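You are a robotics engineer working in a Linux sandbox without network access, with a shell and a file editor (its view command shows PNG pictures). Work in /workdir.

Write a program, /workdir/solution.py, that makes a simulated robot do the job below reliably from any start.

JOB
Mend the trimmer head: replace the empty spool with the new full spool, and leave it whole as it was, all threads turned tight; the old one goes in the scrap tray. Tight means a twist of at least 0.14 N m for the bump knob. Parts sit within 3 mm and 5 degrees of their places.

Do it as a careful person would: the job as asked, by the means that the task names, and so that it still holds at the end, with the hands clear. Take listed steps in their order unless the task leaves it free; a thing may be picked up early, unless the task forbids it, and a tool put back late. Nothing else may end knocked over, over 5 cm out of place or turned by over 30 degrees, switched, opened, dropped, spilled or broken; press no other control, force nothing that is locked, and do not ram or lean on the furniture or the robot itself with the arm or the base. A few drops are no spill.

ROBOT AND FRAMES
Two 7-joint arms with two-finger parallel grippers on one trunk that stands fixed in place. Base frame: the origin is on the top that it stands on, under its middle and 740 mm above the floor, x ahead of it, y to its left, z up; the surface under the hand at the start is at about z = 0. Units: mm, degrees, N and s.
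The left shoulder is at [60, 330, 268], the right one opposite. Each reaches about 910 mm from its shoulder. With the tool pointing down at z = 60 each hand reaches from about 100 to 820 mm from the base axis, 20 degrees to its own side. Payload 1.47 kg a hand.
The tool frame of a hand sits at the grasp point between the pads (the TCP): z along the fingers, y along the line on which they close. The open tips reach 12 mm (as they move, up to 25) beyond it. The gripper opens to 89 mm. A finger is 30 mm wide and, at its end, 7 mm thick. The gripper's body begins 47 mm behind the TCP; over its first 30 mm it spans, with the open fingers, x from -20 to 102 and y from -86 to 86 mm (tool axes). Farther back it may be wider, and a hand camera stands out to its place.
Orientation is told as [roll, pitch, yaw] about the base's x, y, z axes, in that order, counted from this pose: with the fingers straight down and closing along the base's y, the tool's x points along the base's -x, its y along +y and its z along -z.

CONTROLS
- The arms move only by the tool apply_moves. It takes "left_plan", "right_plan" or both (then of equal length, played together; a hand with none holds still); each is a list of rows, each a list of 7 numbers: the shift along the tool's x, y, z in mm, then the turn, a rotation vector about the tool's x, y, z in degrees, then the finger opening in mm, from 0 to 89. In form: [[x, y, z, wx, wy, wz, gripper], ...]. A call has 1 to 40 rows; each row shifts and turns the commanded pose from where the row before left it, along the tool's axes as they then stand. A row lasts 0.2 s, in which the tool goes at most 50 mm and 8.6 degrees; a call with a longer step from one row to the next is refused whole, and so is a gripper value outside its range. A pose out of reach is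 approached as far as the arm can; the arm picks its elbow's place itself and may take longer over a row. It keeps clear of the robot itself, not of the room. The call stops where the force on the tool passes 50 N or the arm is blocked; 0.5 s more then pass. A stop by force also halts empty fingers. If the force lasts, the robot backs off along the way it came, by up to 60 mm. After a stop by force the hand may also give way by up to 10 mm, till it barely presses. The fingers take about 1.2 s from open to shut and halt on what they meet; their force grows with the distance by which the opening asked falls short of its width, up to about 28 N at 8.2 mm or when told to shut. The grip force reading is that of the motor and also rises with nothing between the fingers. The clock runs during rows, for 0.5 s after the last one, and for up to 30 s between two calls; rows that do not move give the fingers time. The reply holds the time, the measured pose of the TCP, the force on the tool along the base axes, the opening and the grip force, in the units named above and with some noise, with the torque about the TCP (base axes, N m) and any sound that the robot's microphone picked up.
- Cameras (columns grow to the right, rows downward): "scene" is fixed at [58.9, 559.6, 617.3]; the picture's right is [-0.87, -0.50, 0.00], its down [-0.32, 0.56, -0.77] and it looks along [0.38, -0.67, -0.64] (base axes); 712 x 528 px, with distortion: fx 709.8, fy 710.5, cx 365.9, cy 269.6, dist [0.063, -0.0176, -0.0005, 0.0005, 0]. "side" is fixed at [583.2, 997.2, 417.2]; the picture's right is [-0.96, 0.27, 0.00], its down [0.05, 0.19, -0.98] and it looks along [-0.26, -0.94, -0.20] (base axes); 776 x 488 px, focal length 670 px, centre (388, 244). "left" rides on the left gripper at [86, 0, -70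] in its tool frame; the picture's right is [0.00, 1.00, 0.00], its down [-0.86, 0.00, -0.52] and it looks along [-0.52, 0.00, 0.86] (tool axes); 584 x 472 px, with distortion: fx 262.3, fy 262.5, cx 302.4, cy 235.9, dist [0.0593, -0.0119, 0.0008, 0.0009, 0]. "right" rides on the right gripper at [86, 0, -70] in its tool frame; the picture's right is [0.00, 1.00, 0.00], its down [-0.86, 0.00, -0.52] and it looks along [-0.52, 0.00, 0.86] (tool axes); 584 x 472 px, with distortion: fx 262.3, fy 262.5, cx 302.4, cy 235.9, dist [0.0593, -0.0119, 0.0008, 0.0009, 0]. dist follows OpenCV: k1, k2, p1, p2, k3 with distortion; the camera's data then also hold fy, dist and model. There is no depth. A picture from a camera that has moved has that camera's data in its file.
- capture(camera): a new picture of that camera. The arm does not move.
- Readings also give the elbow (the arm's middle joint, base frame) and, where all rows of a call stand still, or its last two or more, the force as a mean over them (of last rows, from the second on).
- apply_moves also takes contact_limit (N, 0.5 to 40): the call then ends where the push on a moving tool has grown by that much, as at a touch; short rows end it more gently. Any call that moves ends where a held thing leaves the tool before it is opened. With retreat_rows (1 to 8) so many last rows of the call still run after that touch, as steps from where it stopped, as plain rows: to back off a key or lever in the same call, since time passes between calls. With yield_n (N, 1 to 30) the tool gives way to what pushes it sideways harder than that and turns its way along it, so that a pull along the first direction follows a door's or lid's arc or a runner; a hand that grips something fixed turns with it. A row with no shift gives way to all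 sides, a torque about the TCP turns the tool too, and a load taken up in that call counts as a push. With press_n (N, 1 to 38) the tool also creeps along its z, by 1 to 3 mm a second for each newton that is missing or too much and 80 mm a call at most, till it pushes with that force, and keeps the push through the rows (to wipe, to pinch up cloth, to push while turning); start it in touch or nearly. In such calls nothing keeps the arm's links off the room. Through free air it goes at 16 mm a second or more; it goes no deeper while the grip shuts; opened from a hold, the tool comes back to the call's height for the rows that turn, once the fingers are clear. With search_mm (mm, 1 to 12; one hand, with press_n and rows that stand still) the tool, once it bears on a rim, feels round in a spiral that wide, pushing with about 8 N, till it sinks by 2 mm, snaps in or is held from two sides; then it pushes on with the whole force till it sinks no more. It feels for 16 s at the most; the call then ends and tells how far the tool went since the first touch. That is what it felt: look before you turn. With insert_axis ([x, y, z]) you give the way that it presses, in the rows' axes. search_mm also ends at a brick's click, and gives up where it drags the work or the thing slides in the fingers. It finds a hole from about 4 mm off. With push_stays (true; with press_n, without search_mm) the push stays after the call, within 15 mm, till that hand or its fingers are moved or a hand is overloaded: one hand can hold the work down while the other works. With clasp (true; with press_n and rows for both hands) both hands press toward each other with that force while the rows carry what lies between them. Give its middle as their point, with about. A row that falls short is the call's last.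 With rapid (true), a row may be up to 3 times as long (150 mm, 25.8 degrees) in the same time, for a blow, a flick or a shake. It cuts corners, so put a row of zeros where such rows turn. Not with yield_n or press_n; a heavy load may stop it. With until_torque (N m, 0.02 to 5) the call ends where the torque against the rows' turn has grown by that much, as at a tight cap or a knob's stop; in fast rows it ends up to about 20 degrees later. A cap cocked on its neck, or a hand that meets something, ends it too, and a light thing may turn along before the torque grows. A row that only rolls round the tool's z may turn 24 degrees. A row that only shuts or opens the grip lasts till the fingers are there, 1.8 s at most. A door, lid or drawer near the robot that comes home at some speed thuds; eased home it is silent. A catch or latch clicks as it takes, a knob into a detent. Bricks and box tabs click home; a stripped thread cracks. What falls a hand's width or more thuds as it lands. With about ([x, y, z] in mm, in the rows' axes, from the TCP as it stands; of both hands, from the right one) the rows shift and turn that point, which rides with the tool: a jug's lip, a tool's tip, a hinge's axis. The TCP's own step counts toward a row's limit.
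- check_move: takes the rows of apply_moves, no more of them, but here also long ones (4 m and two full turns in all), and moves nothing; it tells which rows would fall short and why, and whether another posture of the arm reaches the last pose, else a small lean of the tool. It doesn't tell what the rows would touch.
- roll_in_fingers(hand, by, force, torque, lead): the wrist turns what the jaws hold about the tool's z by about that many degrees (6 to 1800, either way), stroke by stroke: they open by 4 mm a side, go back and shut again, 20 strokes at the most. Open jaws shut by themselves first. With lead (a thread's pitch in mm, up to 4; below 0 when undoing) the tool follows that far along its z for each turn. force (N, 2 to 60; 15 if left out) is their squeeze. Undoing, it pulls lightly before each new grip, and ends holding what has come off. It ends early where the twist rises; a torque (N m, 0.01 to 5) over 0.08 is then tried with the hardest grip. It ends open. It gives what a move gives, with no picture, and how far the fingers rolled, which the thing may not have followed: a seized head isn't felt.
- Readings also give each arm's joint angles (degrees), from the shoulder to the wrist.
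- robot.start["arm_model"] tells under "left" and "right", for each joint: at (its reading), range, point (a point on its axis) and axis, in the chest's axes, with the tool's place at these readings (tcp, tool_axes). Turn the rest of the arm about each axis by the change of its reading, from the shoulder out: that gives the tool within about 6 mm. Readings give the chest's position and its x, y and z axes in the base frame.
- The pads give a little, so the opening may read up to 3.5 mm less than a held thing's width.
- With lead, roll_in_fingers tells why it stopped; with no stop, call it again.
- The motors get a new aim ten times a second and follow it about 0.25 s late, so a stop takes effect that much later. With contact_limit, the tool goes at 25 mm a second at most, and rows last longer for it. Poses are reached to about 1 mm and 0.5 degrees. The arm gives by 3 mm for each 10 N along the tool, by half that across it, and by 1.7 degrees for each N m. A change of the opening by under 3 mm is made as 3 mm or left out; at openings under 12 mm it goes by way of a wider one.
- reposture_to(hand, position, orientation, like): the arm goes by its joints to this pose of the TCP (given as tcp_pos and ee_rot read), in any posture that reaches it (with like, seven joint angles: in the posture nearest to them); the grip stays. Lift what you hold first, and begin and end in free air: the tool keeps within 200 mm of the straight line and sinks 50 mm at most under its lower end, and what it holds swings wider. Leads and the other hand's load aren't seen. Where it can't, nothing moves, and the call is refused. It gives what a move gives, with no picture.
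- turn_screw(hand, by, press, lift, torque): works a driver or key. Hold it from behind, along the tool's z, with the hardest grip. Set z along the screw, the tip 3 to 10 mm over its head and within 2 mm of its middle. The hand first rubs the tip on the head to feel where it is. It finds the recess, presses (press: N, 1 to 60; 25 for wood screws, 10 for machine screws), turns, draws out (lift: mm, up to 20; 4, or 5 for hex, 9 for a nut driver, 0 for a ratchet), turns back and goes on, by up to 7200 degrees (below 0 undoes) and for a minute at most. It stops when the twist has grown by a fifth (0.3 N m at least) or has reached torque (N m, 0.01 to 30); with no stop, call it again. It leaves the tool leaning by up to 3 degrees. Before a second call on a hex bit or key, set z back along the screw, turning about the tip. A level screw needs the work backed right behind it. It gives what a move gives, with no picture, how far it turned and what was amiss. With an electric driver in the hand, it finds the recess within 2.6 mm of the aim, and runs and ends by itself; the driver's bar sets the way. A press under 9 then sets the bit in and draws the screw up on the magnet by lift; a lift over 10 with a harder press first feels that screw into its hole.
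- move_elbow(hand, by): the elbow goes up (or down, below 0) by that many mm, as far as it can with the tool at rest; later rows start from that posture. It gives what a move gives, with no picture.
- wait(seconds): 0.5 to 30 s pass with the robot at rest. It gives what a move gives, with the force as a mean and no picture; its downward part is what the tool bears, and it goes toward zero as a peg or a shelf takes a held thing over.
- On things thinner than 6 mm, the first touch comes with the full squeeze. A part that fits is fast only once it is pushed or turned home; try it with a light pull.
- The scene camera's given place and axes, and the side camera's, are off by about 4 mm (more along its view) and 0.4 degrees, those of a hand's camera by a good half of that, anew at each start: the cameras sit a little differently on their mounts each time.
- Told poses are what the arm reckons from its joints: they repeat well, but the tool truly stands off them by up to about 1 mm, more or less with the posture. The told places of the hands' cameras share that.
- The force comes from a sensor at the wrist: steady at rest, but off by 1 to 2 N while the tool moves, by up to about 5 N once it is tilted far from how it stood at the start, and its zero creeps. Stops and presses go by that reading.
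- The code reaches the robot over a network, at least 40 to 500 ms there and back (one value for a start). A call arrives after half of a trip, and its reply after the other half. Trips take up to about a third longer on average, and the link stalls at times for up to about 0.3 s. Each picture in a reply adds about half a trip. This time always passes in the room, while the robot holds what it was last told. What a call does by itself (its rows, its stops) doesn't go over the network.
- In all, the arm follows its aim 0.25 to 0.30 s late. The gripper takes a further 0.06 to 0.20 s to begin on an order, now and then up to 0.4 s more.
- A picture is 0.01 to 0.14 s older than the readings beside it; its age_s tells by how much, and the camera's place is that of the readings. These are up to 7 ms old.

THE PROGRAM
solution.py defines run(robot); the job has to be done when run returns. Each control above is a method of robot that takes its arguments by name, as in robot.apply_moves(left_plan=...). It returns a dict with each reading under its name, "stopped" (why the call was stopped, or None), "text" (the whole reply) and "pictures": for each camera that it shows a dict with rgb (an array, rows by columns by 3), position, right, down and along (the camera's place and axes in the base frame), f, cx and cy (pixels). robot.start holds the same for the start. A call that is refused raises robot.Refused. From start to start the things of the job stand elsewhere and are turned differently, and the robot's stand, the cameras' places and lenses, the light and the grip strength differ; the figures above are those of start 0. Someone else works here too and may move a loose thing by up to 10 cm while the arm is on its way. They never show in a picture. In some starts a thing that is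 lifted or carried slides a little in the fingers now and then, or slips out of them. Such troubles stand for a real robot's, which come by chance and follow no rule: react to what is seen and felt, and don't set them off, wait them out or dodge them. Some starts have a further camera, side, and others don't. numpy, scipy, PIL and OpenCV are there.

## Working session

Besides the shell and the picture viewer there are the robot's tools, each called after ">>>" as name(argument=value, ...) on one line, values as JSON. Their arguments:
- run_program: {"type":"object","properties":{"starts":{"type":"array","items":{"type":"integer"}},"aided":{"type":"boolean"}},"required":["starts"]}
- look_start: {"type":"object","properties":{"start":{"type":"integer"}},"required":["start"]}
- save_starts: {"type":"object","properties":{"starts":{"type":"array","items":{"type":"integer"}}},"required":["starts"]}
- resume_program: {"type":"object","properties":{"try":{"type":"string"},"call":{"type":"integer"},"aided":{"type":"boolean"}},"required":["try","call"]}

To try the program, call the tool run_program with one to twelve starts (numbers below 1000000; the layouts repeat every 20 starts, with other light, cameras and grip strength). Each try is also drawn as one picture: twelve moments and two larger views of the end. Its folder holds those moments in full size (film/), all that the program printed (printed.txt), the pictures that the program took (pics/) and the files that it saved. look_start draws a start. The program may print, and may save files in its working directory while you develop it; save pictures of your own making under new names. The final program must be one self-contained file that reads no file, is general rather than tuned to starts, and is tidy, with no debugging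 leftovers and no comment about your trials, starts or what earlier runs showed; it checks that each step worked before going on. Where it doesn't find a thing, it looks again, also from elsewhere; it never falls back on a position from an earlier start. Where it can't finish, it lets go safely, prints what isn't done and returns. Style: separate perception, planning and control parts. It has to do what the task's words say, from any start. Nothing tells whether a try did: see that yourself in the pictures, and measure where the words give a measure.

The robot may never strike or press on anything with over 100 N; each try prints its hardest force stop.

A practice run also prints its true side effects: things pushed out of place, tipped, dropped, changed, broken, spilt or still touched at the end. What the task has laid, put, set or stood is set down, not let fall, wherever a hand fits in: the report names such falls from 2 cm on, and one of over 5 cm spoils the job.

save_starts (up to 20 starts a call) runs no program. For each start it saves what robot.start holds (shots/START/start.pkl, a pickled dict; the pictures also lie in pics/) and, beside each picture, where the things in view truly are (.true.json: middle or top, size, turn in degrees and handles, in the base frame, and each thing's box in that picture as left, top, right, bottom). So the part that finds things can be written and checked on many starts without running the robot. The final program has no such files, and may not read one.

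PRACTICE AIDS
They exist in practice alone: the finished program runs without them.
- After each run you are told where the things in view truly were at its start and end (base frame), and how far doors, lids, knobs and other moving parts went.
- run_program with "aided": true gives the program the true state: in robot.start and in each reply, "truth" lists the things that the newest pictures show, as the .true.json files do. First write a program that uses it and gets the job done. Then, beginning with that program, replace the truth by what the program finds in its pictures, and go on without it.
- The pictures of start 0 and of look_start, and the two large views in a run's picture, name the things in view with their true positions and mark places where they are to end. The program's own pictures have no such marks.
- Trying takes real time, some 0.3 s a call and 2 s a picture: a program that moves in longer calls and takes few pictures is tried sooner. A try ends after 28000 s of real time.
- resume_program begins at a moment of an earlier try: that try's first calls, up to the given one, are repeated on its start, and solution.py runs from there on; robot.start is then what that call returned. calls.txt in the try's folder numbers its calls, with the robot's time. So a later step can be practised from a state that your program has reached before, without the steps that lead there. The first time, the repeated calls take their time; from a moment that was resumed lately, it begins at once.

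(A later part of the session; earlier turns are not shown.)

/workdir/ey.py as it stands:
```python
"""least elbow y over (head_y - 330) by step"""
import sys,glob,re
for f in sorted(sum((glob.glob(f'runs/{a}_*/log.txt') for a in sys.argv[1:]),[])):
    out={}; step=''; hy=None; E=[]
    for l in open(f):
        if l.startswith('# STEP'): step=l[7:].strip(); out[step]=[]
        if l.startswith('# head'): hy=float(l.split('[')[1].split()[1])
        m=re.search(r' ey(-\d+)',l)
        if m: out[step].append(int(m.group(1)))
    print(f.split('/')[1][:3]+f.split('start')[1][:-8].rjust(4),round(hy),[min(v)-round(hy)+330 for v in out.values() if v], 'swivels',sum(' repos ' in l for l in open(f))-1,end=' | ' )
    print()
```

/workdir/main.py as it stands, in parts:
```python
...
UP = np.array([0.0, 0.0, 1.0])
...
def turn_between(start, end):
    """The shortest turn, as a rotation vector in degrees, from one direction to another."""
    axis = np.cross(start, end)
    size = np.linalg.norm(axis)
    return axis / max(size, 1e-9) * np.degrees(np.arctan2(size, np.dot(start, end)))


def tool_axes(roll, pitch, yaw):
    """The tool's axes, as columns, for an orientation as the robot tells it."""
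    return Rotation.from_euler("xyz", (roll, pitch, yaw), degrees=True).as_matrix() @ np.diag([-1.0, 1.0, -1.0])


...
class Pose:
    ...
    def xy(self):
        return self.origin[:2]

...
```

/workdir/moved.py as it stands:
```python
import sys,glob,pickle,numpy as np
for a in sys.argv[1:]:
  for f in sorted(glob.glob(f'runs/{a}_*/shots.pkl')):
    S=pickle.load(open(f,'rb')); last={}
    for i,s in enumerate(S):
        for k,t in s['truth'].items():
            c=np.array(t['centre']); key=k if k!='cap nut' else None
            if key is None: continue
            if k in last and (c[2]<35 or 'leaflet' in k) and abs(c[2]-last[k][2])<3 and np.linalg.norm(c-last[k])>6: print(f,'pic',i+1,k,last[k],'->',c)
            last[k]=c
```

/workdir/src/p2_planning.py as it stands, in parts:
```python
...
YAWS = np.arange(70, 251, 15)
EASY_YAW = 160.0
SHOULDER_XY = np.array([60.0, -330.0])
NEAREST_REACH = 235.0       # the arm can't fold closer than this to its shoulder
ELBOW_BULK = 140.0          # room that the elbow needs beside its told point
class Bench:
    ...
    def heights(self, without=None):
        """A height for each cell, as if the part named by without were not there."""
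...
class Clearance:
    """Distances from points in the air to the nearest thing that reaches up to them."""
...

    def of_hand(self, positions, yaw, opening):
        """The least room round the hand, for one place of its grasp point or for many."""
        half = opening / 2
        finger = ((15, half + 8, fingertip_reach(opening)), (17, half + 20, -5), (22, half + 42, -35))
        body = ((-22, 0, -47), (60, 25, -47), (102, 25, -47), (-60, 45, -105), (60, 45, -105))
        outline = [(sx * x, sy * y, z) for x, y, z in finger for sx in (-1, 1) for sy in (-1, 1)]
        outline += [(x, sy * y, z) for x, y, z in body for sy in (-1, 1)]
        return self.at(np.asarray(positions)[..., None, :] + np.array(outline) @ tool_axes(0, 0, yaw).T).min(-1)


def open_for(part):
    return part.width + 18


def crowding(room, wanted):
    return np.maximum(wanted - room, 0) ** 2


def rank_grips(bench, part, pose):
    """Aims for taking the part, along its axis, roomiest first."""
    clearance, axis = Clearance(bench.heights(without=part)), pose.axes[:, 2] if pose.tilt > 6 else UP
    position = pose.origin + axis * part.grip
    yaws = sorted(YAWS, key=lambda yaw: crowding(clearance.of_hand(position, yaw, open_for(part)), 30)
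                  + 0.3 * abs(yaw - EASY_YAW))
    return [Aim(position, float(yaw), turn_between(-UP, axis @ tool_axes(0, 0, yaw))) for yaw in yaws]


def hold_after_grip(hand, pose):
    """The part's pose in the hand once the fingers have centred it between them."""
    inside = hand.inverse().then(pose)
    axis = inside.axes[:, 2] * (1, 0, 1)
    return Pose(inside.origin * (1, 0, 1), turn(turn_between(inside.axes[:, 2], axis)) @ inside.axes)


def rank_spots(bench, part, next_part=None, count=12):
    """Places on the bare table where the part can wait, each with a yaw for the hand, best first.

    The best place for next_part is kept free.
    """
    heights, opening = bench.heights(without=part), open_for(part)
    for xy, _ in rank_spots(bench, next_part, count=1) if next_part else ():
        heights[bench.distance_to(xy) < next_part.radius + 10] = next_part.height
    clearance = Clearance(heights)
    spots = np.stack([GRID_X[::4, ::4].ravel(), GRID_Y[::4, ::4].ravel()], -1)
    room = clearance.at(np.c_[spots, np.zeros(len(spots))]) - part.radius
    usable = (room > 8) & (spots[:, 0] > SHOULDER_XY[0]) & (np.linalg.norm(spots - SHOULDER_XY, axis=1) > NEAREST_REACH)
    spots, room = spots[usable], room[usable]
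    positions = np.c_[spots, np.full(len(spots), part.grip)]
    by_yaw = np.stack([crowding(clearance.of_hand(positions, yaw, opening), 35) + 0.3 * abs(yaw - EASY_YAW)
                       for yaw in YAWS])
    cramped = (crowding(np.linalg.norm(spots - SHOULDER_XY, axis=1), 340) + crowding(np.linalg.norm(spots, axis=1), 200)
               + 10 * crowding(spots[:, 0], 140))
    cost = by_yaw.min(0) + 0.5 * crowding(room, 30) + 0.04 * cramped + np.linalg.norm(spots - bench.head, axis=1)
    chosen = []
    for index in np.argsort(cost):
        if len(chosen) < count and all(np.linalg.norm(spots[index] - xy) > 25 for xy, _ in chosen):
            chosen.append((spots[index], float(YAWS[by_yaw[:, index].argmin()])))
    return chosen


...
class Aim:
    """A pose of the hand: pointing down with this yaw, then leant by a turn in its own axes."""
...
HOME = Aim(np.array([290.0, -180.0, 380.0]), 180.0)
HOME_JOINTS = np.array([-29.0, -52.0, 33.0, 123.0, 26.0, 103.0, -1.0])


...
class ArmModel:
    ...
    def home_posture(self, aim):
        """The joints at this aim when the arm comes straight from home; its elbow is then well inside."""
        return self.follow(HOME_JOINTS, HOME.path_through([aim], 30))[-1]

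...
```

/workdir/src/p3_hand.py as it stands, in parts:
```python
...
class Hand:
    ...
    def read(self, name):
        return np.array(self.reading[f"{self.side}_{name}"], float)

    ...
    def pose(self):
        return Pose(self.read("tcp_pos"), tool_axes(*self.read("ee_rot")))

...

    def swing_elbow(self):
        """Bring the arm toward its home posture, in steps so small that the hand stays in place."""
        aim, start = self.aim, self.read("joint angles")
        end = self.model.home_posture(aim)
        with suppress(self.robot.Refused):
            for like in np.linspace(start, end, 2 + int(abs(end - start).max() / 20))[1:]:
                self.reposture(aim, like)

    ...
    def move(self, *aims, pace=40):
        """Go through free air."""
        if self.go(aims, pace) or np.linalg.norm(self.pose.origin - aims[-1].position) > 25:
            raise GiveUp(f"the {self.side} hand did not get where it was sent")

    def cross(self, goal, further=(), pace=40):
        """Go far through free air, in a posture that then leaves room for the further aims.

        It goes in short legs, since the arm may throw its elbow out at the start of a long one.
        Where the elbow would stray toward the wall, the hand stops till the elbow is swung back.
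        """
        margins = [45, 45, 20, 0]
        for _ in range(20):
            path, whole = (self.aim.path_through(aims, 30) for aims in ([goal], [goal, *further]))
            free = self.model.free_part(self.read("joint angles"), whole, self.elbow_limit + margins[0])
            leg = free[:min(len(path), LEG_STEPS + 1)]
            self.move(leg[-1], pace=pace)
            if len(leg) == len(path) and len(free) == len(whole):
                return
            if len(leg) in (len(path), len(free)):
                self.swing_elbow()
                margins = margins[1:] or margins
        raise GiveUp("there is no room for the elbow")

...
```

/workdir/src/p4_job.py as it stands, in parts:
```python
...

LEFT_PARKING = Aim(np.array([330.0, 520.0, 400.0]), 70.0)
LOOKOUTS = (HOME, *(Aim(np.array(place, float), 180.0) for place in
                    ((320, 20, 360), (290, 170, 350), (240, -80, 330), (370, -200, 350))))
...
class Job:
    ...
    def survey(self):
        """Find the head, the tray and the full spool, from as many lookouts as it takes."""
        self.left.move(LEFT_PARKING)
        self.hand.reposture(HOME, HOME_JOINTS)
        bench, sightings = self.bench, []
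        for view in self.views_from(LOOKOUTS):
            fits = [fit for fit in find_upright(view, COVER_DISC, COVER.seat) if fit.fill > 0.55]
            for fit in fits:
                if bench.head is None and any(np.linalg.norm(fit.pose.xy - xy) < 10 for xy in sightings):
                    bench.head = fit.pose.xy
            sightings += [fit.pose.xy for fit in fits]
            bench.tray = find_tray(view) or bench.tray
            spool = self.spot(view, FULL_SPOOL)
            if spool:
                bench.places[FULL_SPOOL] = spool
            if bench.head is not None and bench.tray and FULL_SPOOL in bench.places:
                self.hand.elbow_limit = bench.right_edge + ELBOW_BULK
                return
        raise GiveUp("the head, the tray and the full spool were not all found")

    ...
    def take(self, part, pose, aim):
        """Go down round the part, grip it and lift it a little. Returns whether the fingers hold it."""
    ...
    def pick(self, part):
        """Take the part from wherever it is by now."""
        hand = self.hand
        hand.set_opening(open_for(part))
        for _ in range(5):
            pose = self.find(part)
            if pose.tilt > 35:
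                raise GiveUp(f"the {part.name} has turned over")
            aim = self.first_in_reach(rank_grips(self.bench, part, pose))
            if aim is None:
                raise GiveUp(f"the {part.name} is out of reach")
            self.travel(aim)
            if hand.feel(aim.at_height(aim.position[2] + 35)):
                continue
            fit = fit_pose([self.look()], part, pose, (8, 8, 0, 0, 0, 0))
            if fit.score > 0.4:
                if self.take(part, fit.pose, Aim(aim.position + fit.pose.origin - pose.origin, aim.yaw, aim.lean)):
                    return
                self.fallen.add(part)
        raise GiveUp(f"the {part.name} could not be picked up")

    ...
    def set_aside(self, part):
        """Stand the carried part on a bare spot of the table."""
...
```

View /workdir/start0/pics/000_side.png

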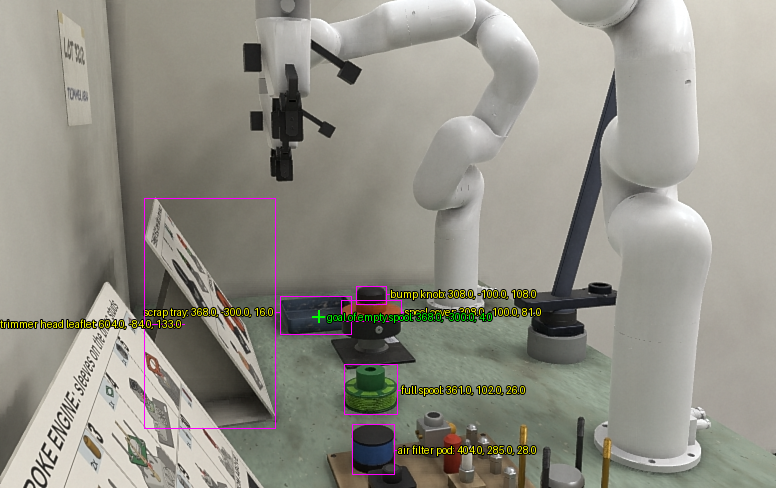

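```bash
cd /workdir; python3 - <<'EOF'
def sub(p,*pairs):
    s=open(p).read()
    for a,b in pairs:
        assert s.count(a)==1,(p,a,s.count(a))
        s=s.replace(a,b)
    open(p,'w').write(s)
s=open('src/p2_planning.py').read()
old=s[s.index("def rank_grips("):s.index("def hold_after_grip")]
sub('src/p2_planning.py',
(old,'''def rank_grips(bench, part, pose):
    """Aims for taking the part, roomiest first: along its axis, then askew, which reaches farther into corners."""
    clearance, axis = Clearance(bench.heights(without=part)), pose.axes[:, 2] if pose.tilt > ASKEW else UP

    def grips(*leans):
        aims = [Aim(pose.origin + axis * (part.grip + abs(lean) / 4), float(yaw),
                    turn_between(-UP, axis @ tool_axes(0, 0, yaw)) + (0, lean, 0)) for lean in leans for yaw in YAWS]
        return sorted(aims, key=lambda aim: 0.3 * abs(aim.yaw - EASY_YAW)
                      + crowding(clearance.of_hand(aim.position, aim.pose.axes, open_for(part)), 30))

    return grips(0) + grips(20, -20)


'''),
("def of_hand(self, positions, yaw, opening):","def of_hand(self, positions, axes, opening):"),
("np.array(outline) @ tool_axes(0, 0, yaw).T).min(-1)","np.array(outline) @ axes.T).min(-1)"),
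('''    by_yaw = np.stack([crowding(clearance.of_hand(positions, yaw, opening), 35) + 0.3 * abs(yaw - EASY_YAW)
                       for yaw in YAWS])''','''    by_yaw = np.stack([crowding(clearance.of_hand(positions, tool_axes(0, 0, yaw), opening), 35)
                       + 0.3 * abs(yaw - EASY_YAW) for yaw in YAWS])'''),
("EASY_YAW = 160.0\n","EASY_YAW = 160.0\nASKEW = 6.0                 # angle from which a part counts as tilted, on the table or in the hand\n"),
("HOME_JOINTS = np.array([-29.0, -52.0, 33.0, 123.0, 26.0, 103.0, -1.0])\n",
 "HOME_JOINTS = np.array([-29.0, -52.0, 33.0, 123.0, 26.0, 103.0, -1.0])\n"
 "LEFT_PARKING = Aim(np.array([390.0, 490.0, 450.0]), 70.0)\n"
 "LEFT_JOINTS = np.array([57.0, -37.0, -49.0, 95.0, -29.0, 109.0, -106.0])    # the shoulder's slim side faces the work\n"))
sub('src/p3_hand.py',
('''    def swing_elbow(self):
        """Bring the arm toward its home posture, in steps so small that the hand stays in place."""
        aim, start = self.aim, self.read("joint angles")
        end = self.model.home_posture(aim)
''','''    def swing_elbow(self, end):
        """Bring the joints toward this posture, in steps so small that the hand stays in place."""
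        aim, start = self.aim, self.read("joint angles")
'''),
("                self.swing_elbow()\n","                self.swing_elbow(self.model.home_posture(self.aim))\n"))
sub('src/p4_job.py',
("LEFT_PARKING = Aim(np.array([330.0, 520.0, 400.0]), 70.0)\n",""),
("        self.left.move(LEFT_PARKING)\n","        self.left.move(LEFT_PARKING)\n        self.left.swing_elbow(LEFT_JOINTS)\n"),
('''            if fit.score > 0.4:
                if self.take(part, fit.pose, Aim(aim.position + fit.pose.origin - pose.origin, aim.yaw, aim.lean)):
                    return
                self.fallen.add(part)
''','''            if fit.score < 0.4:
                continue
            if not self.take(part, fit.pose, Aim(aim.position + fit.pose.origin - pose.origin, aim.yaw, aim.lean)):
                self.fallen.add(part)
            elif self.hold.tilt < 180 - ASKEW:
                self.set_aside(part)
            else:
                return
'''),
('''        """Take the part from wherever it is by now."""''','''        """Take the part from wherever it is by now. If the grip is askew, put it down and take it anew."""'''))
open('src/lean.py','w').write('''
# ---- development: first grip of each part is a leaning one ----
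_rank_grips, _LEANT = rank_grips, set()
def rank_grips(bench, part, pose):
    aims = _rank_grips(bench, part, pose)
    if part in _LEANT: return aims
    _LEANT.add(part)
    return [a for a in aims[len(YAWS):] if a.lean[1] * (-1) ** int(pose.xy[0]) > 0]
''')
EOF
python3 build.py debug.py lean.py
```

```text
(no output)
```

>>> run_program(starts=[103,12,2,9], aided=true)

```text
start 103: the program ran to its end; ended at 582 s after 369 calls; force stops 0; side effects: none; picture: runs/034_start103/film.png
truly, at the start (base frame, mm): full spool middle [179.0, 184.0, 26.0], turned 63.0 degrees; spool cover middle [258.0, -50.0, 81.0], turned -90.0 degrees; bump knob middle [258.0, -50.0, 108.0], turned -90.0 degrees; scrap top [318.0, -250.0, 4.0], turned -90.0 degrees; trimmer head leaflet middle [516.0, -128.0, 133.0], turned -88.0 degrees; scrap tray middle [318.0, -250.0, 16.0], turned -90.0 degrees; air filter pod middle [354.0, 335.0, 28.0], turned -90.0 degrees; carburetor middle [272.0, 329.0, 32.0], turned -90.0 degrees; cap nut middle [222.0, 321.0, 20.0], turned -90.0 degrees
truly, at the end (base frame, mm): full spool middle [258.0, -50.0, 70.0], turned 63.0 degrees; spool cover middle [258.0, -50.0, 81.0], turned -85.0 degrees; bump knob middle [136.0, 140.0, 12.0], turned -104.0 degrees; scrap top [318.0, -250.0, 4.0], turned -90.0 degrees; cap nut middle [222.0, 321.0, 20.0], turned -90.0 degrees; carburetor middle [272.0, 329.0, 32.0], turned -90.0 degrees; cap nut middle [222.0, 357.0, 20.0], turned -90.0 degrees; plug cap middle [270.0, 377.0, 30.0], turned -90.0 degrees; cap nut middle [222.0, 393.0, 20.0], turned -90.0 degrees; air filter pod middle [354.0, 335.0, 28.0], turned -90.0 degrees; engine leaflet middle [566.0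, 610.0, 133.0], turned -90.0 degrees; small spark plug middle [270.0, 421.0, 39.0], turned -90.0 degrees; reed block middle [354.0, 417.0, 28.0], turned -90.0 degrees; cap nut middle [222.0, 429.0, 20.0], turned -90.0 degrees; finned head middle [393.0, 535.0, 12.0], turned 0.0 degrees
Stopped: there is no room for the elbow. Not done: screw the knob tight.

start 12: the program ran to its end; ended at 622 s after 410 calls; force stops 0; side effects: none; picture: runs/034_start12/film.png
truly, at the start (base frame, mm): full spool middle [86.0, 112.0, 26.0], turned 140.0 degrees; spool cover middle [258.0, -100.0, 81.0], turned -90.0 degrees; bump knob middle [258.0, -100.0, 108.0], turned -90.0 degrees; scrap top [318.0, -300.0, 4.0], turned -90.0 degrees; trimmer head leaflet middle [531.0, -178.0, 133.0], turned -87.0 degrees; scrap tray middle [318.0, -300.0, 16.0], turned -90.0 degrees; air filter pod middle [354.0, 285.0, 28.0], turned -90.0 degrees
truly, at the end (base frame, mm): full spool middle [259.0, -100.0, 70.0], turned 136.0 degrees; spool cover middle [258.0, -100.0, 81.0], turned -92.0 degrees; bump knob middle [258.0, -100.0, 108.0], turned 114.0 degrees; empty spool middle [320.0, -291.0, 30.0], turned -130.0 degrees; scrap top [318.0, -300.0, 4.0], turned -90.0 degrees; trimmer head leaflet middle [531.0, -178.0, 133.0], turned -87.0 degrees; scrap tray middle [318.0, -300.0, 16.0], turned -90.0 degrees; engine leaflet middle [567.0, 560.0, 133.0], turned -90.0 degrees; reed block middle [354.0, 367.0, 28.0], turned -90.0 degrees; finned head middle [393.0, 485.0, 12.0], turned 0.0 degrees; small spark plug middle [270.0, 371.0, 39.0], turned -90.0 degrees
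The spool is changed and the knob is tight.

start 2: the program ran to its end; ended at 718 s after 427 calls; force stops 0; side effects: none; picture: runs/034_start2/film.png
truly, at the start (base frame, mm): full spool middle [169.0, 30.0, 26.0], turned 129.0 degrees; spool cover middle [208.0, -150.0, 81.0], turned -90.0 degrees; bump knob middle [208.0, -150.0, 108.0], turned -90.0 degrees; scrap top [268.0, -350.0, 4.0], turned -90.0 degrees; trimmer head leaflet middle [412.0, -28.0, 133.0], turned -85.0 degrees; scrap tray middle [268.0, -350.0, 16.0], turned -90.0 degrees; air filter pod middle [304.0, 235.0, 28.0], turned -90.0 degrees
truly, at the end (base frame, mm): full spool middle [209.0, -150.0, 70.0], turned -142.0 degrees; spool cover middle [208.0, -150.0, 81.0], turned -120.0 degrees; bump knob middle [208.0, -150.0, 108.0], turned 159.0 degrees; empty spool middle [281.0, -342.0, 30.0], turned -130.0 degrees; scrap top [268.0, -350.0, 4.0], turned -90.0 degrees; trimmer head leaflet middle [417.0, -21.0, 133.0], turned -84.0 degrees; scrap tray middle [268.0, -350.0, 16.0], turned -90.0 degrees; engine leaflet middle [517.0, 510.0, 133.0], turned -90.0 degrees; finned head middle [343.0, 435.0, 12.0], turned 0.0 degrees
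The spool is changed and the knob is tight.

start 9: the program ran to its end; ended at 635 s after 387 calls; force stops 0; side effects: none; picture: runs/034_start9/film.png
truly, at the start (base frame, mm): full spool middle [166.0, 28.0, 26.0], turned 117.0 degrees; spool cover middle [308.0, -50.0, 81.0], turned -90.0 degrees; bump knob middle [308.0, -50.0, 108.0], turned -90.0 degrees; scrap top [368.0, -250.0, 4.0], turned -90.0 degrees; trimmer head leaflet middle [566.0, -142.0, 133.0], turned -86.0 degrees; scrap tray middle [368.0, -250.0, 16.0], turned -90.0 degrees; air filter pod middle [404.0, 335.0, 28.0], turned -90.0 degrees; carburetor middle [322.0, 329.0, 32.0], turned -90.0 degrees
truly, at the end (base frame, mm): full spool middle [307.0, -50.0, 70.0], turned 162.0 degrees; spool cover middle [308.0, -50.0, 81.0], turned -93.0 degrees; bump knob middle [308.0, -50.0, 108.0], turned 84.0 degrees; empty spool middle [366.0, -244.0, 30.0], turned -130.0 degrees; scrap top [368.0, -250.0, 4.0], turned -90.0 degrees; trimmer head leaflet middle [566.0, -142.0, 133.0], turned -86.0 degrees; scrap tray middle [368.0, -250.0, 16.0], turned -90.0 degrees; small spark plug middle [320.0, 421.0, 39.0], turned -90.0 degrees; reed block middle [404.0, 417.0, 28.0], turned -90.0 degrees; plug cap middle [320.0, 377.0, 30.0], turned -90.0 degrees; engine leaflet middle [616.0, 610.0, 133.0], turned -90.0 degrees; air filter pod middle [404.0, 335.0, 28.0], turned -90.0 degrees; cap nut middle [272.0, 429.0, 20.0], turned -90.0 degrees
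The spool is changed and the knob is tight.
```

```bash
cd /workdir; python3 ev.py 034; python3 ey.py 034; python3 moved.py 034
```

```text
034_start103 3 repos; 4 repos; 5 repos; free 39 0 in put in the full spool; 202 repos; 203 repos; 204 repos; 290 repos; 293 repos; 296 repos; 299 repos; 302 repos; 305 repos; 308 repos; 311 repos; 314 repos; 317 repos; 320 repos; 323 repos; 326 repos; 329 repos; 332 repos; 335 repos; 338 repos; 341 repos; 344 repos; 347 repos; 351 repos; 354 repos; 357 repos
034_start12 3 repos; 4 repos; 5 repos; 169 slip in put in the full spool; ! lost full spool [ 85.1 112.  139.6] ax[-19.6  -3.3]; ! fallen full spool [ 84.  115.3   0. ] ax[0. 0.] 0.00 o0.99 f1.00 s1.00; ! fallen full spool [106.   20.4   0. ] ax[0. 0.] 0.00 o1.00 f1.00 s1.00; free 2 0 in snap on the cover; 314 repos; 315 repos; 316 repos; 317 repos; hold bump knob [ 0.2  0.  30.3] ax[-0.1  0. ] was [ 0.2 -0.  24.9] ax[-0.1  0. ]; twist 0.82 69.50
034_start2 3 repos; 4 repos; 5 repos; 150 repos; 151 repos; 152 repos; free 41 0 in put in the full spool; free 37 0 in put in the full spool; free 13 0 in snap on the cover; 274 repos; 275 repos; 311 repos; 312 repos
034_start9 3 repos; 4 repos; 5 repos; free 29 0 in put in the full spool; free 2 0 in snap on the cover; hold spool cover [-0.1  0.  41.4] ax[0.1 0. ] was [-0.1  0.  34.6] ax[0.1 0. ]; 270 repos; 271 repos; 274 repos; 275 repos; 276 repos; hold bump knob [ 0.1  0.  32.5] ax[-0.1  0. ] was [ 0.1 -0.  25. ] ax[-0.1  0. ]
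034 103 -50 [15, 136, 117, 151, 146, 105, 84, 35] swivels 29 | 
034  12 -100 [15, 174, 179, 224, 179, 98, 127, 90] swivels 7 | 
034   2 -150 [236, 171, 200, 214, 147, 119, 90, 94] swivels 10 | 
034   9 -50 [17, 158, 148, 125, 113, 99, 97, 100] swivels 8 | 
runs/034_start103/shots.pkl pic 21 spool cover [281. 108.  13.] -> [322. 152.  13.]
runs/034_start12/shots.pkl pic 17 full spool [ 85. 115.  26.] -> [106.  20.  26.]
runs/034_start2/shots.pkl pic 18 full spool [ 504. -372.   26.] -> [ 460. -314.   26.]
runs/034_start2/shots.pkl pic 21 trimmer head leaflet [413. -27. 133.] -> [411. -18. 133.]
runs/034_start2/shots.pkl pic 33 trimmer head leaflet [411. -18. 133.] -> [417. -21. 133.]
```

```bash
cd /workdir; sed -n '/STEP screw/,$p' runs/034_start103/log.txt | cut -c1-150 | head -42; echo; sed -n '/STEP put in the full/,/STEP screw/p' runs/034_start2/log.txt | grep -v check | cut -c1-170 | head -75
```

```text
# STEP screw the knob tight
253 apply t438.4 r1 [258.3, -49.8, 180.0] [0.1, -0.1, 160.0] F[0.3, -0.3, 0.4] Tz0.0 w67.2 ey-268  
254 check every row is in reach
255 apply t440.5 r4 [170.1, 55.1, 179.6] [0.2, 0.1, 159.9] F[0.4, 0.2, 0.3] Tz0.0 w67.2 ey-260  
256 apply t441.6 r1 [152.5, 76.2, 179.1] [0.2, 0.0, 159.9] F[0.2, 0.1, 0.4] Tz0.01 w67.2 ey-255  
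257 captu pic26 bump[153, 76, 12]t0y-125 spool[258, -50, 81]t0y-85 full[258, -50, 70]t0y63 scrap[318, -250, 16]t0y-90
258 check every row is in reach
259 apply t444.7 r4 [153.4, 75.6, 179.6] [-0.2, 20.4, 144.7] F[0.1, -0.2, 0.5] Tz0.01 w67.2 ey-238  
260 apply t450.2 r23 [153.5, 75.4, 65.0] [-0.1, 19.7, 144.8] F[0.5, -0.3, 0.5] Tz0.0 w67.2 ey-204 {'contact_limit': 5.0} 
261 captu pic27 bump[153, 76, 12]t0y-125 spool[258, -50, 81]t0y-85 full[258, -50, 70]t0y63 scrap[318, -250, 16]t0y-90
262 apply t451.9 r1 [152.1, 76.8, 64.8] [-0.2, 19.7, 144.8] F[0.3, -0.1, 0.4] Tz0.0 w67.2 ey-204  
263 apply t453.0 r1 [152.3, 75.7, 65.0] [0.2, 20.0, 144.9] F[0.4, -0.1, 0.5] Tz-0.01 w67.2 ey-203  
264 apply t455.3 r7 [153.0, 75.8, 30.0] [0.2, 20.0, 145.0] F[0.3, -0.2, 0.6] Tz0.01 w67.2 ey-184 {'contact_limit': 5.0} 
265 apply t457.6 r1 [152.7, 76.0, 30.3] [-0.1, 20.3, 144.8] F[-0.2, 0.2, 1.3] Tz-0.01 w50.1 ey-185  
266 apply t459.7 r6 [152.4, 76.0, 42.0] [-0.1, 20.3, 144.8] F[0.5, 0.1, 0.0] Tz-0.01 w50.1 ey-192 {'contact_limit': 20} 
267 apply t462.6 r10 [153.8, 75.5, 180.4] [-0.1, 20.3, 144.8] F[0.5, -0.1, 0.0] Tz-0.02 w50.1 ey-261  
268 check every row is in reach
269 apply t464.5 r3 [136.8, 139.4, 179.5] [0.2, 20.2, 160.3] F[0.7, -0.2, 0.2] Tz0.0 w50.1 ey-226  
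270 captu pic28 bump[136, 139, 161]t0y-109 spool[258, -50, 81]t0y-85 full[258, -50, 70]t0y63
# held bump knob [-11.    0.4  28.2] ax[20.3  0. ] o0.94 f0.95 s0.95 [-11.3   0.5  28.3] ax[22.3  0. ] o0.94 f0.96 s0.95
# hold bump knob [-10.8   0.   28.3] ax[20.3  0. ] was [-10.8   0.   28.3] ax[20.3  0. ]
# free 101 0
271 apply t471.9 r29 [136.3, 139.8, 37.6] [-0.2, 20.1, 160.2] F[0.2, -0.3, 0.1] Tz0.01 w49.5 ey-167 {'contact_limit': 5.0} 
272 apply t474.3 r11 [135.5, 139.9, 30.3] [-0.2, 20.1, 160.1] F[0.1, 0.0, 0.8] Tz0.01 w49.5 ey-163 {'contact_limit': 3.5} ["stopped in row 7 (right ha
273 apply t475.8 r1 [135.6, 139.8, 30.2] [-0.2, 20.1, 160.1] F[0.4, 0.0, 0.5] Tz0.0 w67.5 ey-163  
274 apply t477.8 r5 [136.2, 140.2, 180.1] [-0.3, 20.1, 160.1] F[0.4, -0.1, 0.5] Tz0.0 w67.5 ey-233  
275 check every row is in reach
276 apply t479.7 r3 [136.3, 140.7, 180.4] [0.0, 0.2, 160.0] F[0.1, -0.2, 0.4] Tz0.0 w67.5 ey-251  
277 captu pic29 bump[135, 140, 12]t0y-104 spool[258, -50, 81]t0y-85 full[258, -50, 70]t0y63
278 check every row is in reach
279 apply t481.9 r1 [134.4, 139.7, 180.1] [0.0, 0.2, 160.0] F[0.4, -0.1, 0.4] Tz0.0 w67.5 ey-252  
280 captu pic30 bump[135, 140, 12]t0y-104 spool[258, -50, 81]t0y-85 full[258, -50, 70]t0y63
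281 check every row is in reach
282 apply t484.1 r1 [134.5, 139.7, 180.1] [0.0, 0.2, 160.0] F[0.2, -0.1, 0.3] Tz0.0 w67.5 ey-252  
283 apply t489.8 r24 [135.0, 140.0, 59.9] [0.3, -0.1, 159.9] F[0.1, -0.5, 0.3] Tz0.0 w67.5 ey-186 {'contact_limit': 5.0} 
284 captu pic31 bump[135, 140, 12]t0y-104 spool[258, -50, 81]t0y-85 full[258, -50, 70]t0y63 scrap[318, -250, 16]t0y-90
285 apply t492.7 r7 [135.1, 139.7, 25.2] [0.2, -0.2, 159.9] F[0.1, -0.1, 0.6] Tz0.0 w67.5 ey-165 {'contact_limit': 5.0} 
286 apply t494.9 r1 [135.0, 139.7, 25.4] [0.2, 0.0, 159.9] F[0.5, -0.4, 0.6] Tz0.01 w49.5 ey-165  
287 apply t497.0 r6 [135.0, 139.5, 37.0] [0.1, 0.0, 159.9] F[0.1, -0.2, 0.1] Tz-0.01 w49.5 ey-172 {'contact_limit': 20} 
288 apply t499.9 r10 [134.7, 139.6, 180.2] [0.2, 0.0, 159.9] F[0.1, -0.1, 0.0] Tz-0.01 w49.5 ey-252  
289 apply t501.3 r2 [154.8, 107.8, 179.6] [0.0, 0.0, 174.8] F[0.0, -0.3, -0.2] Tz0.0 w49.5 ey-285  
290 repos t502.5 r0 [154.9, 108.1, 179.7] [0.1, 0.0, 174.7] F[0.1, -0.1, -0.1] Tz0.0 w49.5 ey-284  

# STEP put in the full spool
170 apply t290.2 r1 [280.8, -342.8, 179.6] [-0.1, -0.2, 120.3] F[-0.6, -0.1, -0.1] Tz0.01 w59.0 ey-231  
172 apply t292.3 r4 [236.9, -199.4, 179.2] [0.1, -0.1, 135.1] F[-0.6, -0.3, -0.3] Tz0.01 w59.0 ey-290  
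173 apply t294.1 r4 [193.9, -54.8, 179.8] [0.1, 0.0, 150.3] F[-0.3, 0.1, -0.2] Tz0.01 w59.0 ey-300  
174 apply t295.4 r2 [167.4, 29.4, 180.1] [0.3, 0.0, 159.9] F[-0.2, -0.2, 0.4] Tz0.0 w59.0 ey-274  
175 captu pic12 bump[216, -37, 12]t0y145 spool[136, 140, 13]t0y180 full[169, 30, 26]t0y129 scrap[268, -350, 16]t0y-90
177 apply t297.9 r5 [169.7, 30.3, 179.3] [-0.2, 20.3, 130.0] F[-0.4, 0.0, 0.1] Tz0.02 w59.0 ey-230  
178 apply t302.3 r18 [168.9, 31.4, 93.1] [0.1, 19.8, 130.0] F[-0.1, 0.2, 0.1] Tz0.01 w59.0 ey-217 {'contact_limit': 5.0} 
179 captu pic13 bump[216, -37, 12]t0y145 spool[136, 140, 13]t0y180 full[169, 30, 26]t0y129 scrap[268, -350, 16]t0y-90
180 apply t305.1 r8 [168.9, 31.3, 58.0] [0.1, 19.8, 130.0] F[-0.1, -0.6, -0.2] Tz0.03 w59.0 ey-204 {'contact_limit': 5.0} 
181 apply t307.3 r1 [168.8, 31.3, 58.1] [0.0, 19.8, 130.0] F[-0.2, -0.5, -0.2] Tz0.02 w42.1 ey-205  
182 apply t309.5 r7 [169.4, 31.2, 70.1] [0.0, 19.8, 130.0] F[-0.4, -0.1, -0.9] Tz0.03 w42.1 ey-210 {'contact_limit': 20} 
183 apply t311.9 r8 [168.5, 30.9, 180.2] [0.0, 19.8, 130.0] F[-0.3, 0.0, -0.7] Tz0.02 w42.1 ey-251  
185 apply t314.1 r5 [248.6, -95.9, 179.7] [0.0, 20.0, 113.9] F[-0.7, -0.1, -1.2] Tz0.03 w42.1 ey-259  
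186 apply t315.9 r5 [328.5, -221.7, 179.6] [-0.1, 19.9, 97.7] F[0.1, -0.1, -0.8] Tz0.0 w42.1 ey-224  
187 apply t317.5 r4 [393.2, -323.6, 180.6] [0.1, 19.7, 85.3] F[-0.2, 0.2, -1.2] Tz0.02 w42.1 ey-212  
188 captu pic14 bump[216, -37, 12]t0y145 spool[136, 140, 13]t0y180 empty[281, -342, 30]t0y-130 full[392, -324, 148]t0y84 scrap[268, -350, 16]t0y-90
# held full spool [-18.8   0.8  54.8] ax[19.8 -0. ] o0.98 f1.00 s0.73 [-18.8   0.8  54.6] ax[20.1 -0. ] o0.96 f1.00 s0.73
# hold full spool [-19.2   0.   54.8] ax[19.8 -0. ] was [-19.2   0.   54.8] ax[19.8 -0. ]
# free 41 0
189 apply t323.6 r24 [392.4, -323.4, 65.6] [0.0, 19.5, 85.1] F[-0.2, -1.5, -0.5] Tz-0.01 w42.1 ey-248 {'contact_limit': 5.0} 
190 apply t324.9 r11 [392.7, -323.3, 65.7] [0.0, 19.7, 85.2] F[-0.8, -0.8, -1.2] Tz0.04 w42.1 ey-248 {'contact_limit': 3.5} ["stopped in row 2 (right hand): the force on 
192 apply t326.7 r4 [392.2, -323.2, 179.8] [0.0, 19.7, 85.2] F[-0.3, -0.1, -1.1] Tz0.01 w42.1 ey-215  
193 apply t328.6 r5 [448.4, -347.6, 179.7] [0.1, 19.7, 122.7] F[-0.3, -0.1, -0.7] Tz0.02 w42.1 ey-252  
194 apply t330.4 r5 [503.8, -372.3, 179.8] [0.0, 19.8, 159.8] F[-0.5, 0.1, -0.6] Tz0.01 w42.1 ey-300  
195 captu pic15 bump[216, -37, 12]t0y145 spool[136, 140, 13]t0y180 empty[281, -342, 30]t0y-130 full[504, -373, 147]t0y159 scrap[268, -350, 16]t0y-90
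# held full spool [-18.8   0.4  55.1] ax[19.8 -0. ] o0.97 f0.96 s0.73 [-18.8   0.4  54.9] ax[20.3 -0. ] o0.97 f0.96 s0.73
# hold full spool [-19.2   0.   54.8] ax[19.8 -0. ] was [-19.2   0.   54.8] ax[19.8 -0. ]
# free 37 0
196 apply t336.4 r23 [503.3, -371.5, 65.3] [0.1, 19.7, 159.8] F[-0.6, 0.0, -0.9] Tz0.01 w42.1 ey-357 {'contact_limit': 5.0} 
197 apply t338.7 r11 [503.5, -371.3, 58.6] [0.1, 19.8, 159.8] F[-0.4, 0.0, 0.1] Tz-0.01 w42.1 ey-361 {'contact_limit': 3.5} ["stopped in row 8 (right hand): the force on 
198 apply t340.1 r1 [503.6, -371.2, 58.6] [0.1, 19.8, 159.8] F[-0.1, 0.2, 0.0] Tz-0.01 w59.0 ey-361  
199 apply t341.9 r5 [502.8, -371.6, 179.8] [0.1, 19.8, 159.8] F[-0.1, 0.2, 0.2] Tz-0.01 w59.0 ey-299  
201 apply t343.6 r3 [503.6, -373.1, 179.4] [-0.2, 0.3, 160.3] F[-0.7, 0.1, -0.1] Tz0.0 w59.0 ey-331  
202 captu pic16 bump[216, -37, 12]t0y145 spool[136, 140, 13]t0y180 empty[281, -342, 30]t0y-130 full[504, -372, 26]t0y158 scrap[268, -350, 16]t0y-90
204 apply t345.3 r1 [503.6, -371.6, 179.7] [-0.2, 0.3, 160.3] F[-0.5, 0.2, 0.0] Tz0.01 w59.0 ey-331  
205 captu pic17 bump[216, -37, 12]t0y145 spool[136, 140, 13]t0y180 empty[281, -342, 30]t0y-130 full[504, -372, 26]t0y158 scrap[268, -350, 16]t0y-90
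207 apply t347.1 r1 [503.8, -371.9, 179.7] [0.0, 0.0, 160.0] F[-0.8, 0.1, 0.0] Tz0.0 w59.0 ey-332  
208 apply t351.7 r19 [504.0, -372.3, 88.5] [0.0, 0.0, 160.0] F[-0.5, -0.3, 0.4] Tz0.01 w59.0 ey-356 {'contact_limit': 5.0} 
209 captu pic18 bump[216, -37, 12]t0y145 spool[136, 140, 13]t0y180 empty[281, -342, 30]t0y-130 full[460, -314, 26]t0y158 scrap[268, -350, 16]t0y-90
211 apply t354.0 r4 [503.1, -371.7, 180.3] [0.0, 0.0, 160.0] F[-0.8, 0.0, -0.4] Tz0.0 w59.0 ey-331  
212 apply t355.0 r1 [504.6, -372.5, 180.5] [0.0, 0.0, 160.0] F[-0.7, 0.0, -0.3] Tz0.0 w59.0 ey-332  
213 captu pic19 bump[216, -37, 12]t0y145 spool[136, 140, 13]t0y180 empty[281, -342, 30]t0y-130 full[460, -314, 26]t0y158 scrap[268, -350, 16]t0y-90
215 apply t357.6 r5 [476.3, -335.8, 180.8] [0.0, 0.1, 122.4] F[-0.4, 0.0, -0.1] Tz0.0 w59.0 ey-314  
216 apply t359.1 r3 [459.6, -314.0, 180.2] [-0.1, 0.1, 100.1] F[-0.5, 0.0, 0.4] Tz0.0 w59.0 ey-297  
217 apply t363.6 r19 [460.2, -314.4, 89.6] [0.1, 0.0, 99.8] F[-0.2, -0.1, -0.1] Tz0.02 w59.0 ey-329 {'contact_limit': 5.0} 
218 captu pic20 bump[216, -37, 12]t0y145 spool[136, 140, 13]t0y180 empty[281, -342, 30]t0y-130 full[460, -314, 26]t0y158 scrap[268, -350, 16]t0y-90
219 apply t366.5 r8 [459.6, -313.1, 53.6] [0.1, 0.0, 99.9] F[-0.6, -0.1, 0.0] Tz0.01 w59.0 ey-346 {'contact_limit': 5.0} 
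220 apply t368.6 r1 [459.7, -313.2, 53.9] [0.1, 0.0, 100.3] F[-0.4, -0.2, -0.1] Tz0.01 w42.1 ey-346  
221 apply t370.9 r7 [459.8, -313.5, 66.4] [0.1, 0.0, 100.2] F[-0.4, 0.0, -1.2] Tz0.0 w42.1 ey-340 {'contact_limit': 20} 
222 apply t373.2 r8 [459.6, -313.4, 180.6] [0.1, 0.0, 100.3] F[-0.7, 0.0, -0.9] Tz0.01 w42.1 ey-300  
223 apply t375.1 r5 [345.1, -238.9, 180.2] [-0.1, 0.1, 127.6] F[-0.2, 0.0, -0.9] Tz0.01 w42.1 ey-274  
224 apply t376.9 r5 [230.7, -164.3, 180.1] [0.3, -0.2, 154.4] F[-0.6, 0.2, -1.1] Tz0.01 w42.1 ey-339  
225 apply t377.9 r1 [208.1, -149.6, 180.5] [0.1, 0.2, 159.8] F[-0.5, 0.1, -0.5] Tz0.01 w42.1 ey-359  
226 captu pic21 bump[216, -37, 12]t0y145 spool[136, 140, 13]t0y180 empty[281, -342, 30]t0y-130 full[209, -150, 152]t0y-142 scrap[268, -350, 16]t0y-90
# held full spool [ 1.6  0.1 52.8] ax[ 0. -0.] o0.84 f0.83 s0.82 [ 1.7  0.1 53.2] ax[-0.6  0. ] o0.92 f0.84 s0.82
# hold full spool [ 0.7  0.  53.9] ax[ 0. -0.] was [ 0.7 -0.  53.9] ax[ 0. -0.]
227 apply t379.4 r1 [207.6, -150.1, 169.1] [0.0, -0.1, 159.8] F[-0.3, 0.1, -0.9] Tz0.01 w42.1 ey-359  
228 apply t382.8 r13 [207.6, -149.4, 105.2] [0.0, -0.1, 159.8] F[-0.8, -0.2, -1.0] Tz0.0 w42.1 ey-349 {'contact_limit': 5.0} 
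229 apply t385.1 r11 [207.9, -149.2, 97.6] [0.0, -0.1, 160.3] F[-0.8, 0.3, -0.2] Tz0.0 w42.1 ey-348 {'contact_limit': 3.5} ["stopped in row 8 (right hand): the force on t
# above -0.30
230 apply t386.5 r1 [207.9, -149.2, 97.6] [0.0, -0.1, 160.3] F[-0.6, 0.2, -0.2] Tz0.01 w59.0 ey-347  
231 apply t387.9 r3 [207.8, -149.5, 180.4] [-0.1, 0.0, 160.3] F[-0.6, 0.3, 0.2] Tz0.0 w59.0 ey-359  
233 apply t389.3 r1 [208.6, -150.4, 180.3] [0.0, -0.1, 159.8] F[-0.5, 0.1, 0.0] Tz0.0 w59.0 ey-358  
234 captu pic22 bump[216, -37, 12]t0y145 spool[136, 140, 13]t0y180 empty[281, -342, 30]t0y-130 full[209, -150, 70]t0y-142 scrap[268, -350, 16]t0y-90
# seen full spool [ 208.4 -150.1   43.3] ax[0. 0.] o0.48 f0.99 s1.00
# STEP snap on the cover
235 apply t391.3 r1 [208.6, -150.3, 180.3] [0.0, -0.1, 159.8] F[-0.7, -0.2, -0.1] Tz0.0 w69.8 ey-358  
237 apply t394.0 r4 [173.0, -5.5, 180.5] [0.0, -0.1, 159.8] F[-0.8, 0.2, -0.3] Tz0.0 w69.8 ey-314  
238 apply t395.4 r3 [142.6, 115.8, 180.6] [0.3, -0.1, 159.8] F[-0.7, -0.2, 0.0] Tz0.01 w69.8 ey-247  
239 apply t397.2 r1 [136.1, 140.2, 180.3] [0.0, -0.1, 159.8] F[-0.4, 0.0, 0.0] Tz0.01 w69.8 ey-229  
240 captu pic23 bump[216, -37, 12]t0y145 spool[136, 140, 13]t0y180 full[209, -150, 70]t0y-142
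242 apply t399.7 r5 [135.9, 140.3, 180.4] [-0.1, 20.1, -169.8] F[-0.7, 0.1, -0.1] Tz-0.01 w69.8 ey-257  
243 apply t404.9 r22 [135.7, 140.5, 72.7] [-0.1, 20.1, -169.9] F[-0.5, 0.1, 0.1] Tz-0.01 w69.8 ey-207 {'contact_limit': 5.0} 
244 captu pic24 bump[216, -37, 12]t0y145 spool[136, 140, 13]t0y180 full[209, -150, 70]t0y-142
```

```bash
cd /workdir; sed -n '/STEP screw/,$p' runs/034_start9/log.txt | cut -c1-130 | sed -n '30,62p'; sed -n '/STEP screw/,$p' runs/034_start103/log.txt | cut -c1-110 | sed -n '43,54p'; cat ey.py
```

```text
281 apply t447.5 r1 [183.4, 44.0, 29.6] [0.2, 19.9, -169.9] F[0.6, 0.3, -0.2] Tz-0.01 w67.7 ey-238  
282 apply t449.6 r6 [182.8, 43.3, 180.4] [0.1, 19.9, -169.9] F[0.5, 0.9, -1.0] Tz-0.06 w67.7 ey-241  
283 check every row is in reach
284 apply t451.6 r5 [184.2, 43.7, 180.4] [0.0, 0.0, 160.4] F[0.5, 0.5, -0.3] Tz-0.01 w67.7 ey-192  
285 captu pic31 bump[183, 44, 12]t0y24 spool[308, -50, 81]t0y-93 full[307, -50, 70]t0y162 scrap[368, -250, 16]t0y-90
286 check every row is in reach
287 apply t453.2 r1 [182.5, 43.4, 180.3] [0.0, 0.1, 159.9] F[0.7, 0.7, -0.1] Tz0.0 w67.7 ey-193  
288 captu pic32 bump[183, 44, 12]t0y24 spool[308, -50, 81]t0y-93 full[307, -50, 70]t0y162 scrap[368, -250, 16]t0y-90
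289 check every row is in reach
290 apply t455.4 r4 [182.5, 43.8, 179.7] [0.0, -0.1, -169.7] F[0.2, 0.7, -0.5] Tz-0.01 w67.7 ey-205  
291 apply t461.0 r24 [182.5, 44.2, 60.0] [0.0, -0.1, -169.9] F[0.2, 0.8, -0.4] Tz0.0 w67.7 ey-191 {'contact_limit': 5.0} 
292 captu pic33 bump[183, 44, 12]t0y24 spool[308, -50, 81]t0y-93 full[307, -50, 70]t0y162 scrap[368, -250, 16]t0y-90
293 apply t463.8 r7 [182.9, 43.5, 24.8] [0.0, -0.1, -169.8] F[0.1, 0.6, -0.1] Tz0.0 w67.7 ey-180 {'contact_limit': 5.0} 
294 apply t465.8 r1 [182.8, 43.4, 25.0] [0.0, -0.1, -169.8] F[0.1, 0.5, -0.1] Tz0.0 w48.4 ey-180  
295 apply t467.8 r6 [182.4, 43.7, 36.4] [0.0, -0.1, -169.9] F[-0.1, 0.6, -1.1] Tz-0.01 w48.4 ey-186 {'contact_limit': 20} 
296 apply t470.5 r10 [182.7, 43.1, 179.6] [0.0, -0.1, -169.8] F[-0.1, 0.9, -1.2] Tz-0.01 w48.4 ey-240  
297 apply t472.4 r5 [260.9, -15.0, 178.9] [0.2, -0.1, -132.4] F[0.1, 0.7, -0.6] Tz0.0 w48.4 ey-252  
298 apply t473.8 r3 [308.5, -50.5, 179.7] [-0.2, -0.1, -110.4] F[0.2, 1.1, -1.3] Tz-0.01 w48.4 ey-259  
299 captu pic34 bump[308, -50, 159]t0y85 spool[308, -50, 81]t0y-93 empty[366, -244, 30]t0y-130 full[307, -50, 70]t0y162 scrap[368,
# held bump knob [-0.4  0.2 32.5] ax[-0.1  0. ] o0.96 f0.97 s0.94 [-0.5  0.2 32.6] ax[0.1 0. ] o0.96 f0.97 s0.94
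# hold bump knob [ 0.1  0.  32.5] ax[-0.1  0. ] was [ 0.1 -0.  25. ] ax[-0.1  0. ]
300 apply t475.4 r2 [307.6, -50.6, 147.3] [-0.2, 0.0, -109.9] F[0.2, 0.9, -0.8] Tz0.0 w48.4 ey-259  
301 apply t476.4 r1 [307.9, -50.5, 143.8] [-0.2, -0.1, -109.9] F[0.1, 0.7, -0.8] Tz0.0 w48.4 ey-259 {'contact_limit': 5.0} 
302 apply t478.5 r11 [307.7, -50.1, 136.0] [0.2, -0.2, -109.9] F[0.0, 1.1, -0.5] Tz0.0 w48.4 ey-258 {'contact_limit': 3.5} ["stopp
# above -0.51
303 apply t481.8 r13 [308.0, -50.0, 135.5] [0.0, 0.3, 69.9] F[-1.2, 0.5, 2.0] Tz0.02 w48.4 ey-154 {'until_torque': 0.1, 'press_n':
304 apply t483.8 r1 [308.0, -50.0, 135.4] [0.0, 0.2, 69.8] F[0.4, 0.8, -0.6] Tz0.0 w62.5 ey-154  
305 apply t486.1 r8 [307.8, -50.4, 134.1] [0.1, 0.1, -109.4] F[0.0, 0.9, -0.4] Tz0.0 w62.5 ey-270  
306 apply t487.1 r1 [308.0, -49.8, 129.6] [0.1, 0.1, -110.2] F[0.3, 0.7, -0.6] Tz0.0 w62.5 ey-270  
307 apply t489.1 r1 [308.0, -49.8, 129.5] [0.1, 0.1, -110.6] F[0.6, 0.8, 0.1] Tz0.0 w48.4 ey-270  
308 apply t493.0 r13 [308.0, -50.3, 128.9] [0.1, 0.1, 69.5] F[-4.1, -1.0, 3.3] Tz0.01 w48.4 ey-168 {'until_torque': 0.1, 'press_n'
309 apply t493.9 r6 [308.0, -50.2, 128.5] [0.0, 0.3, 69.3] F[0.0, -1.1, 2.0] Tz0.02 w48.4 ey-167 {'contact_limit': 3} ["stopped in
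# pull True -0.40
292 apply t504.0 r1 [154.9, 108.1, 179.8] [0.1, 0.0, 174.7] F[0.3, -0.3, -0.1] Tz0.0 w49.5 ey-284  
293 repos t505.1 r0 [154.9, 108.1, 179.8] [0.1, 0.0, 174.7] F[0.4, -0.4, 0.0] Tz0.0 w49.5 ey-284  
295 apply t506.8 r2 [175.0, 76.5, 179.9] [-0.2, 0.0, -170.3] F[0.1, -0.2, 0.3] Tz0.0 w49.5 ey-321  
296 repos t508.0 r0 [174.9, 76.5, 179.8] [-0.1, 0.0, -170.4] F[0.3, 0.0, 0.1] Tz0.0 w49.5 ey-321  
298 apply t509.5 r1 [184.7, 60.6, 179.6] [0.0, 0.2, -162.8] F[0.0, 0.0, 0.1] Tz0.0 w49.5 ey-340  
299 repos t510.6 r0 [185.2, 60.8, 179.8] [0.0, 0.2, -162.9] F[0.2, -0.2, 0.1] Tz0.0 w49.5 ey-341  
301 apply t512.1 r1 [185.2, 60.7, 179.8] [-0.1, 0.1, -163.0] F[0.4, -0.1, 0.1] Tz-0.01 w49.5 ey-341  
302 repos t513.3 r0 [185.1, 60.9, 179.8] [-0.1, 0.1, -162.9] F[0.1, -0.2, -0.1] Tz0.0 w49.5 ey-342  
304 apply t514.8 r1 [185.2, 60.8, 179.8] [0.0, 0.1, -163.0] F[0.3, -0.1, 0.0] Tz-0.01 w49.5 ey-342  
305 repos t515.9 r0 [185.6, 60.8, 179.7] [-0.1, 0.1, -163.0] F[0.3, 0.1, -0.1] Tz-0.01 w49.5 ey-343  
307 apply t517.4 r1 [185.5, 60.8, 179.7] [0.0, 0.1, -163.0] F[0.4, -0.1, 0.0] Tz-0.01 w49.5 ey-343  
308 repos t518.5 r0 [185.4, 60.7, 179.6] [0.0, 0.1, -162.9] F[0.4, -0.1, 0.3] Tz0.0 w49.5 ey-343  
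"""least elbow y over (head_y - 330) by step"""
import sys,glob,re
for f in sorted(sum((glob.glob(f'runs/{a}_*/log.txt') for a in sys.argv[1:]),[])):
    out={}; step=''; hy=None; E=[]
    for l in open(f):
        if l.startswith('# STEP'): step=l[7:].strip(); out[step]=[]
        if l.startswith('# head'): hy=float(l.split('[')[1].split()[1])
        m=re.search(r' ey(-\d+)',l)
        if m: out[step].append(int(m.group(1)))
    print(f.split('/')[1][:3]+f.split('start')[1][:-8].rjust(4),round(hy),[min(v)-round(hy)+330 for v in out.values() if v], 'swivels',sum(' repos ' in l for l in open(f))-1,end=' | ' )
    print()
```

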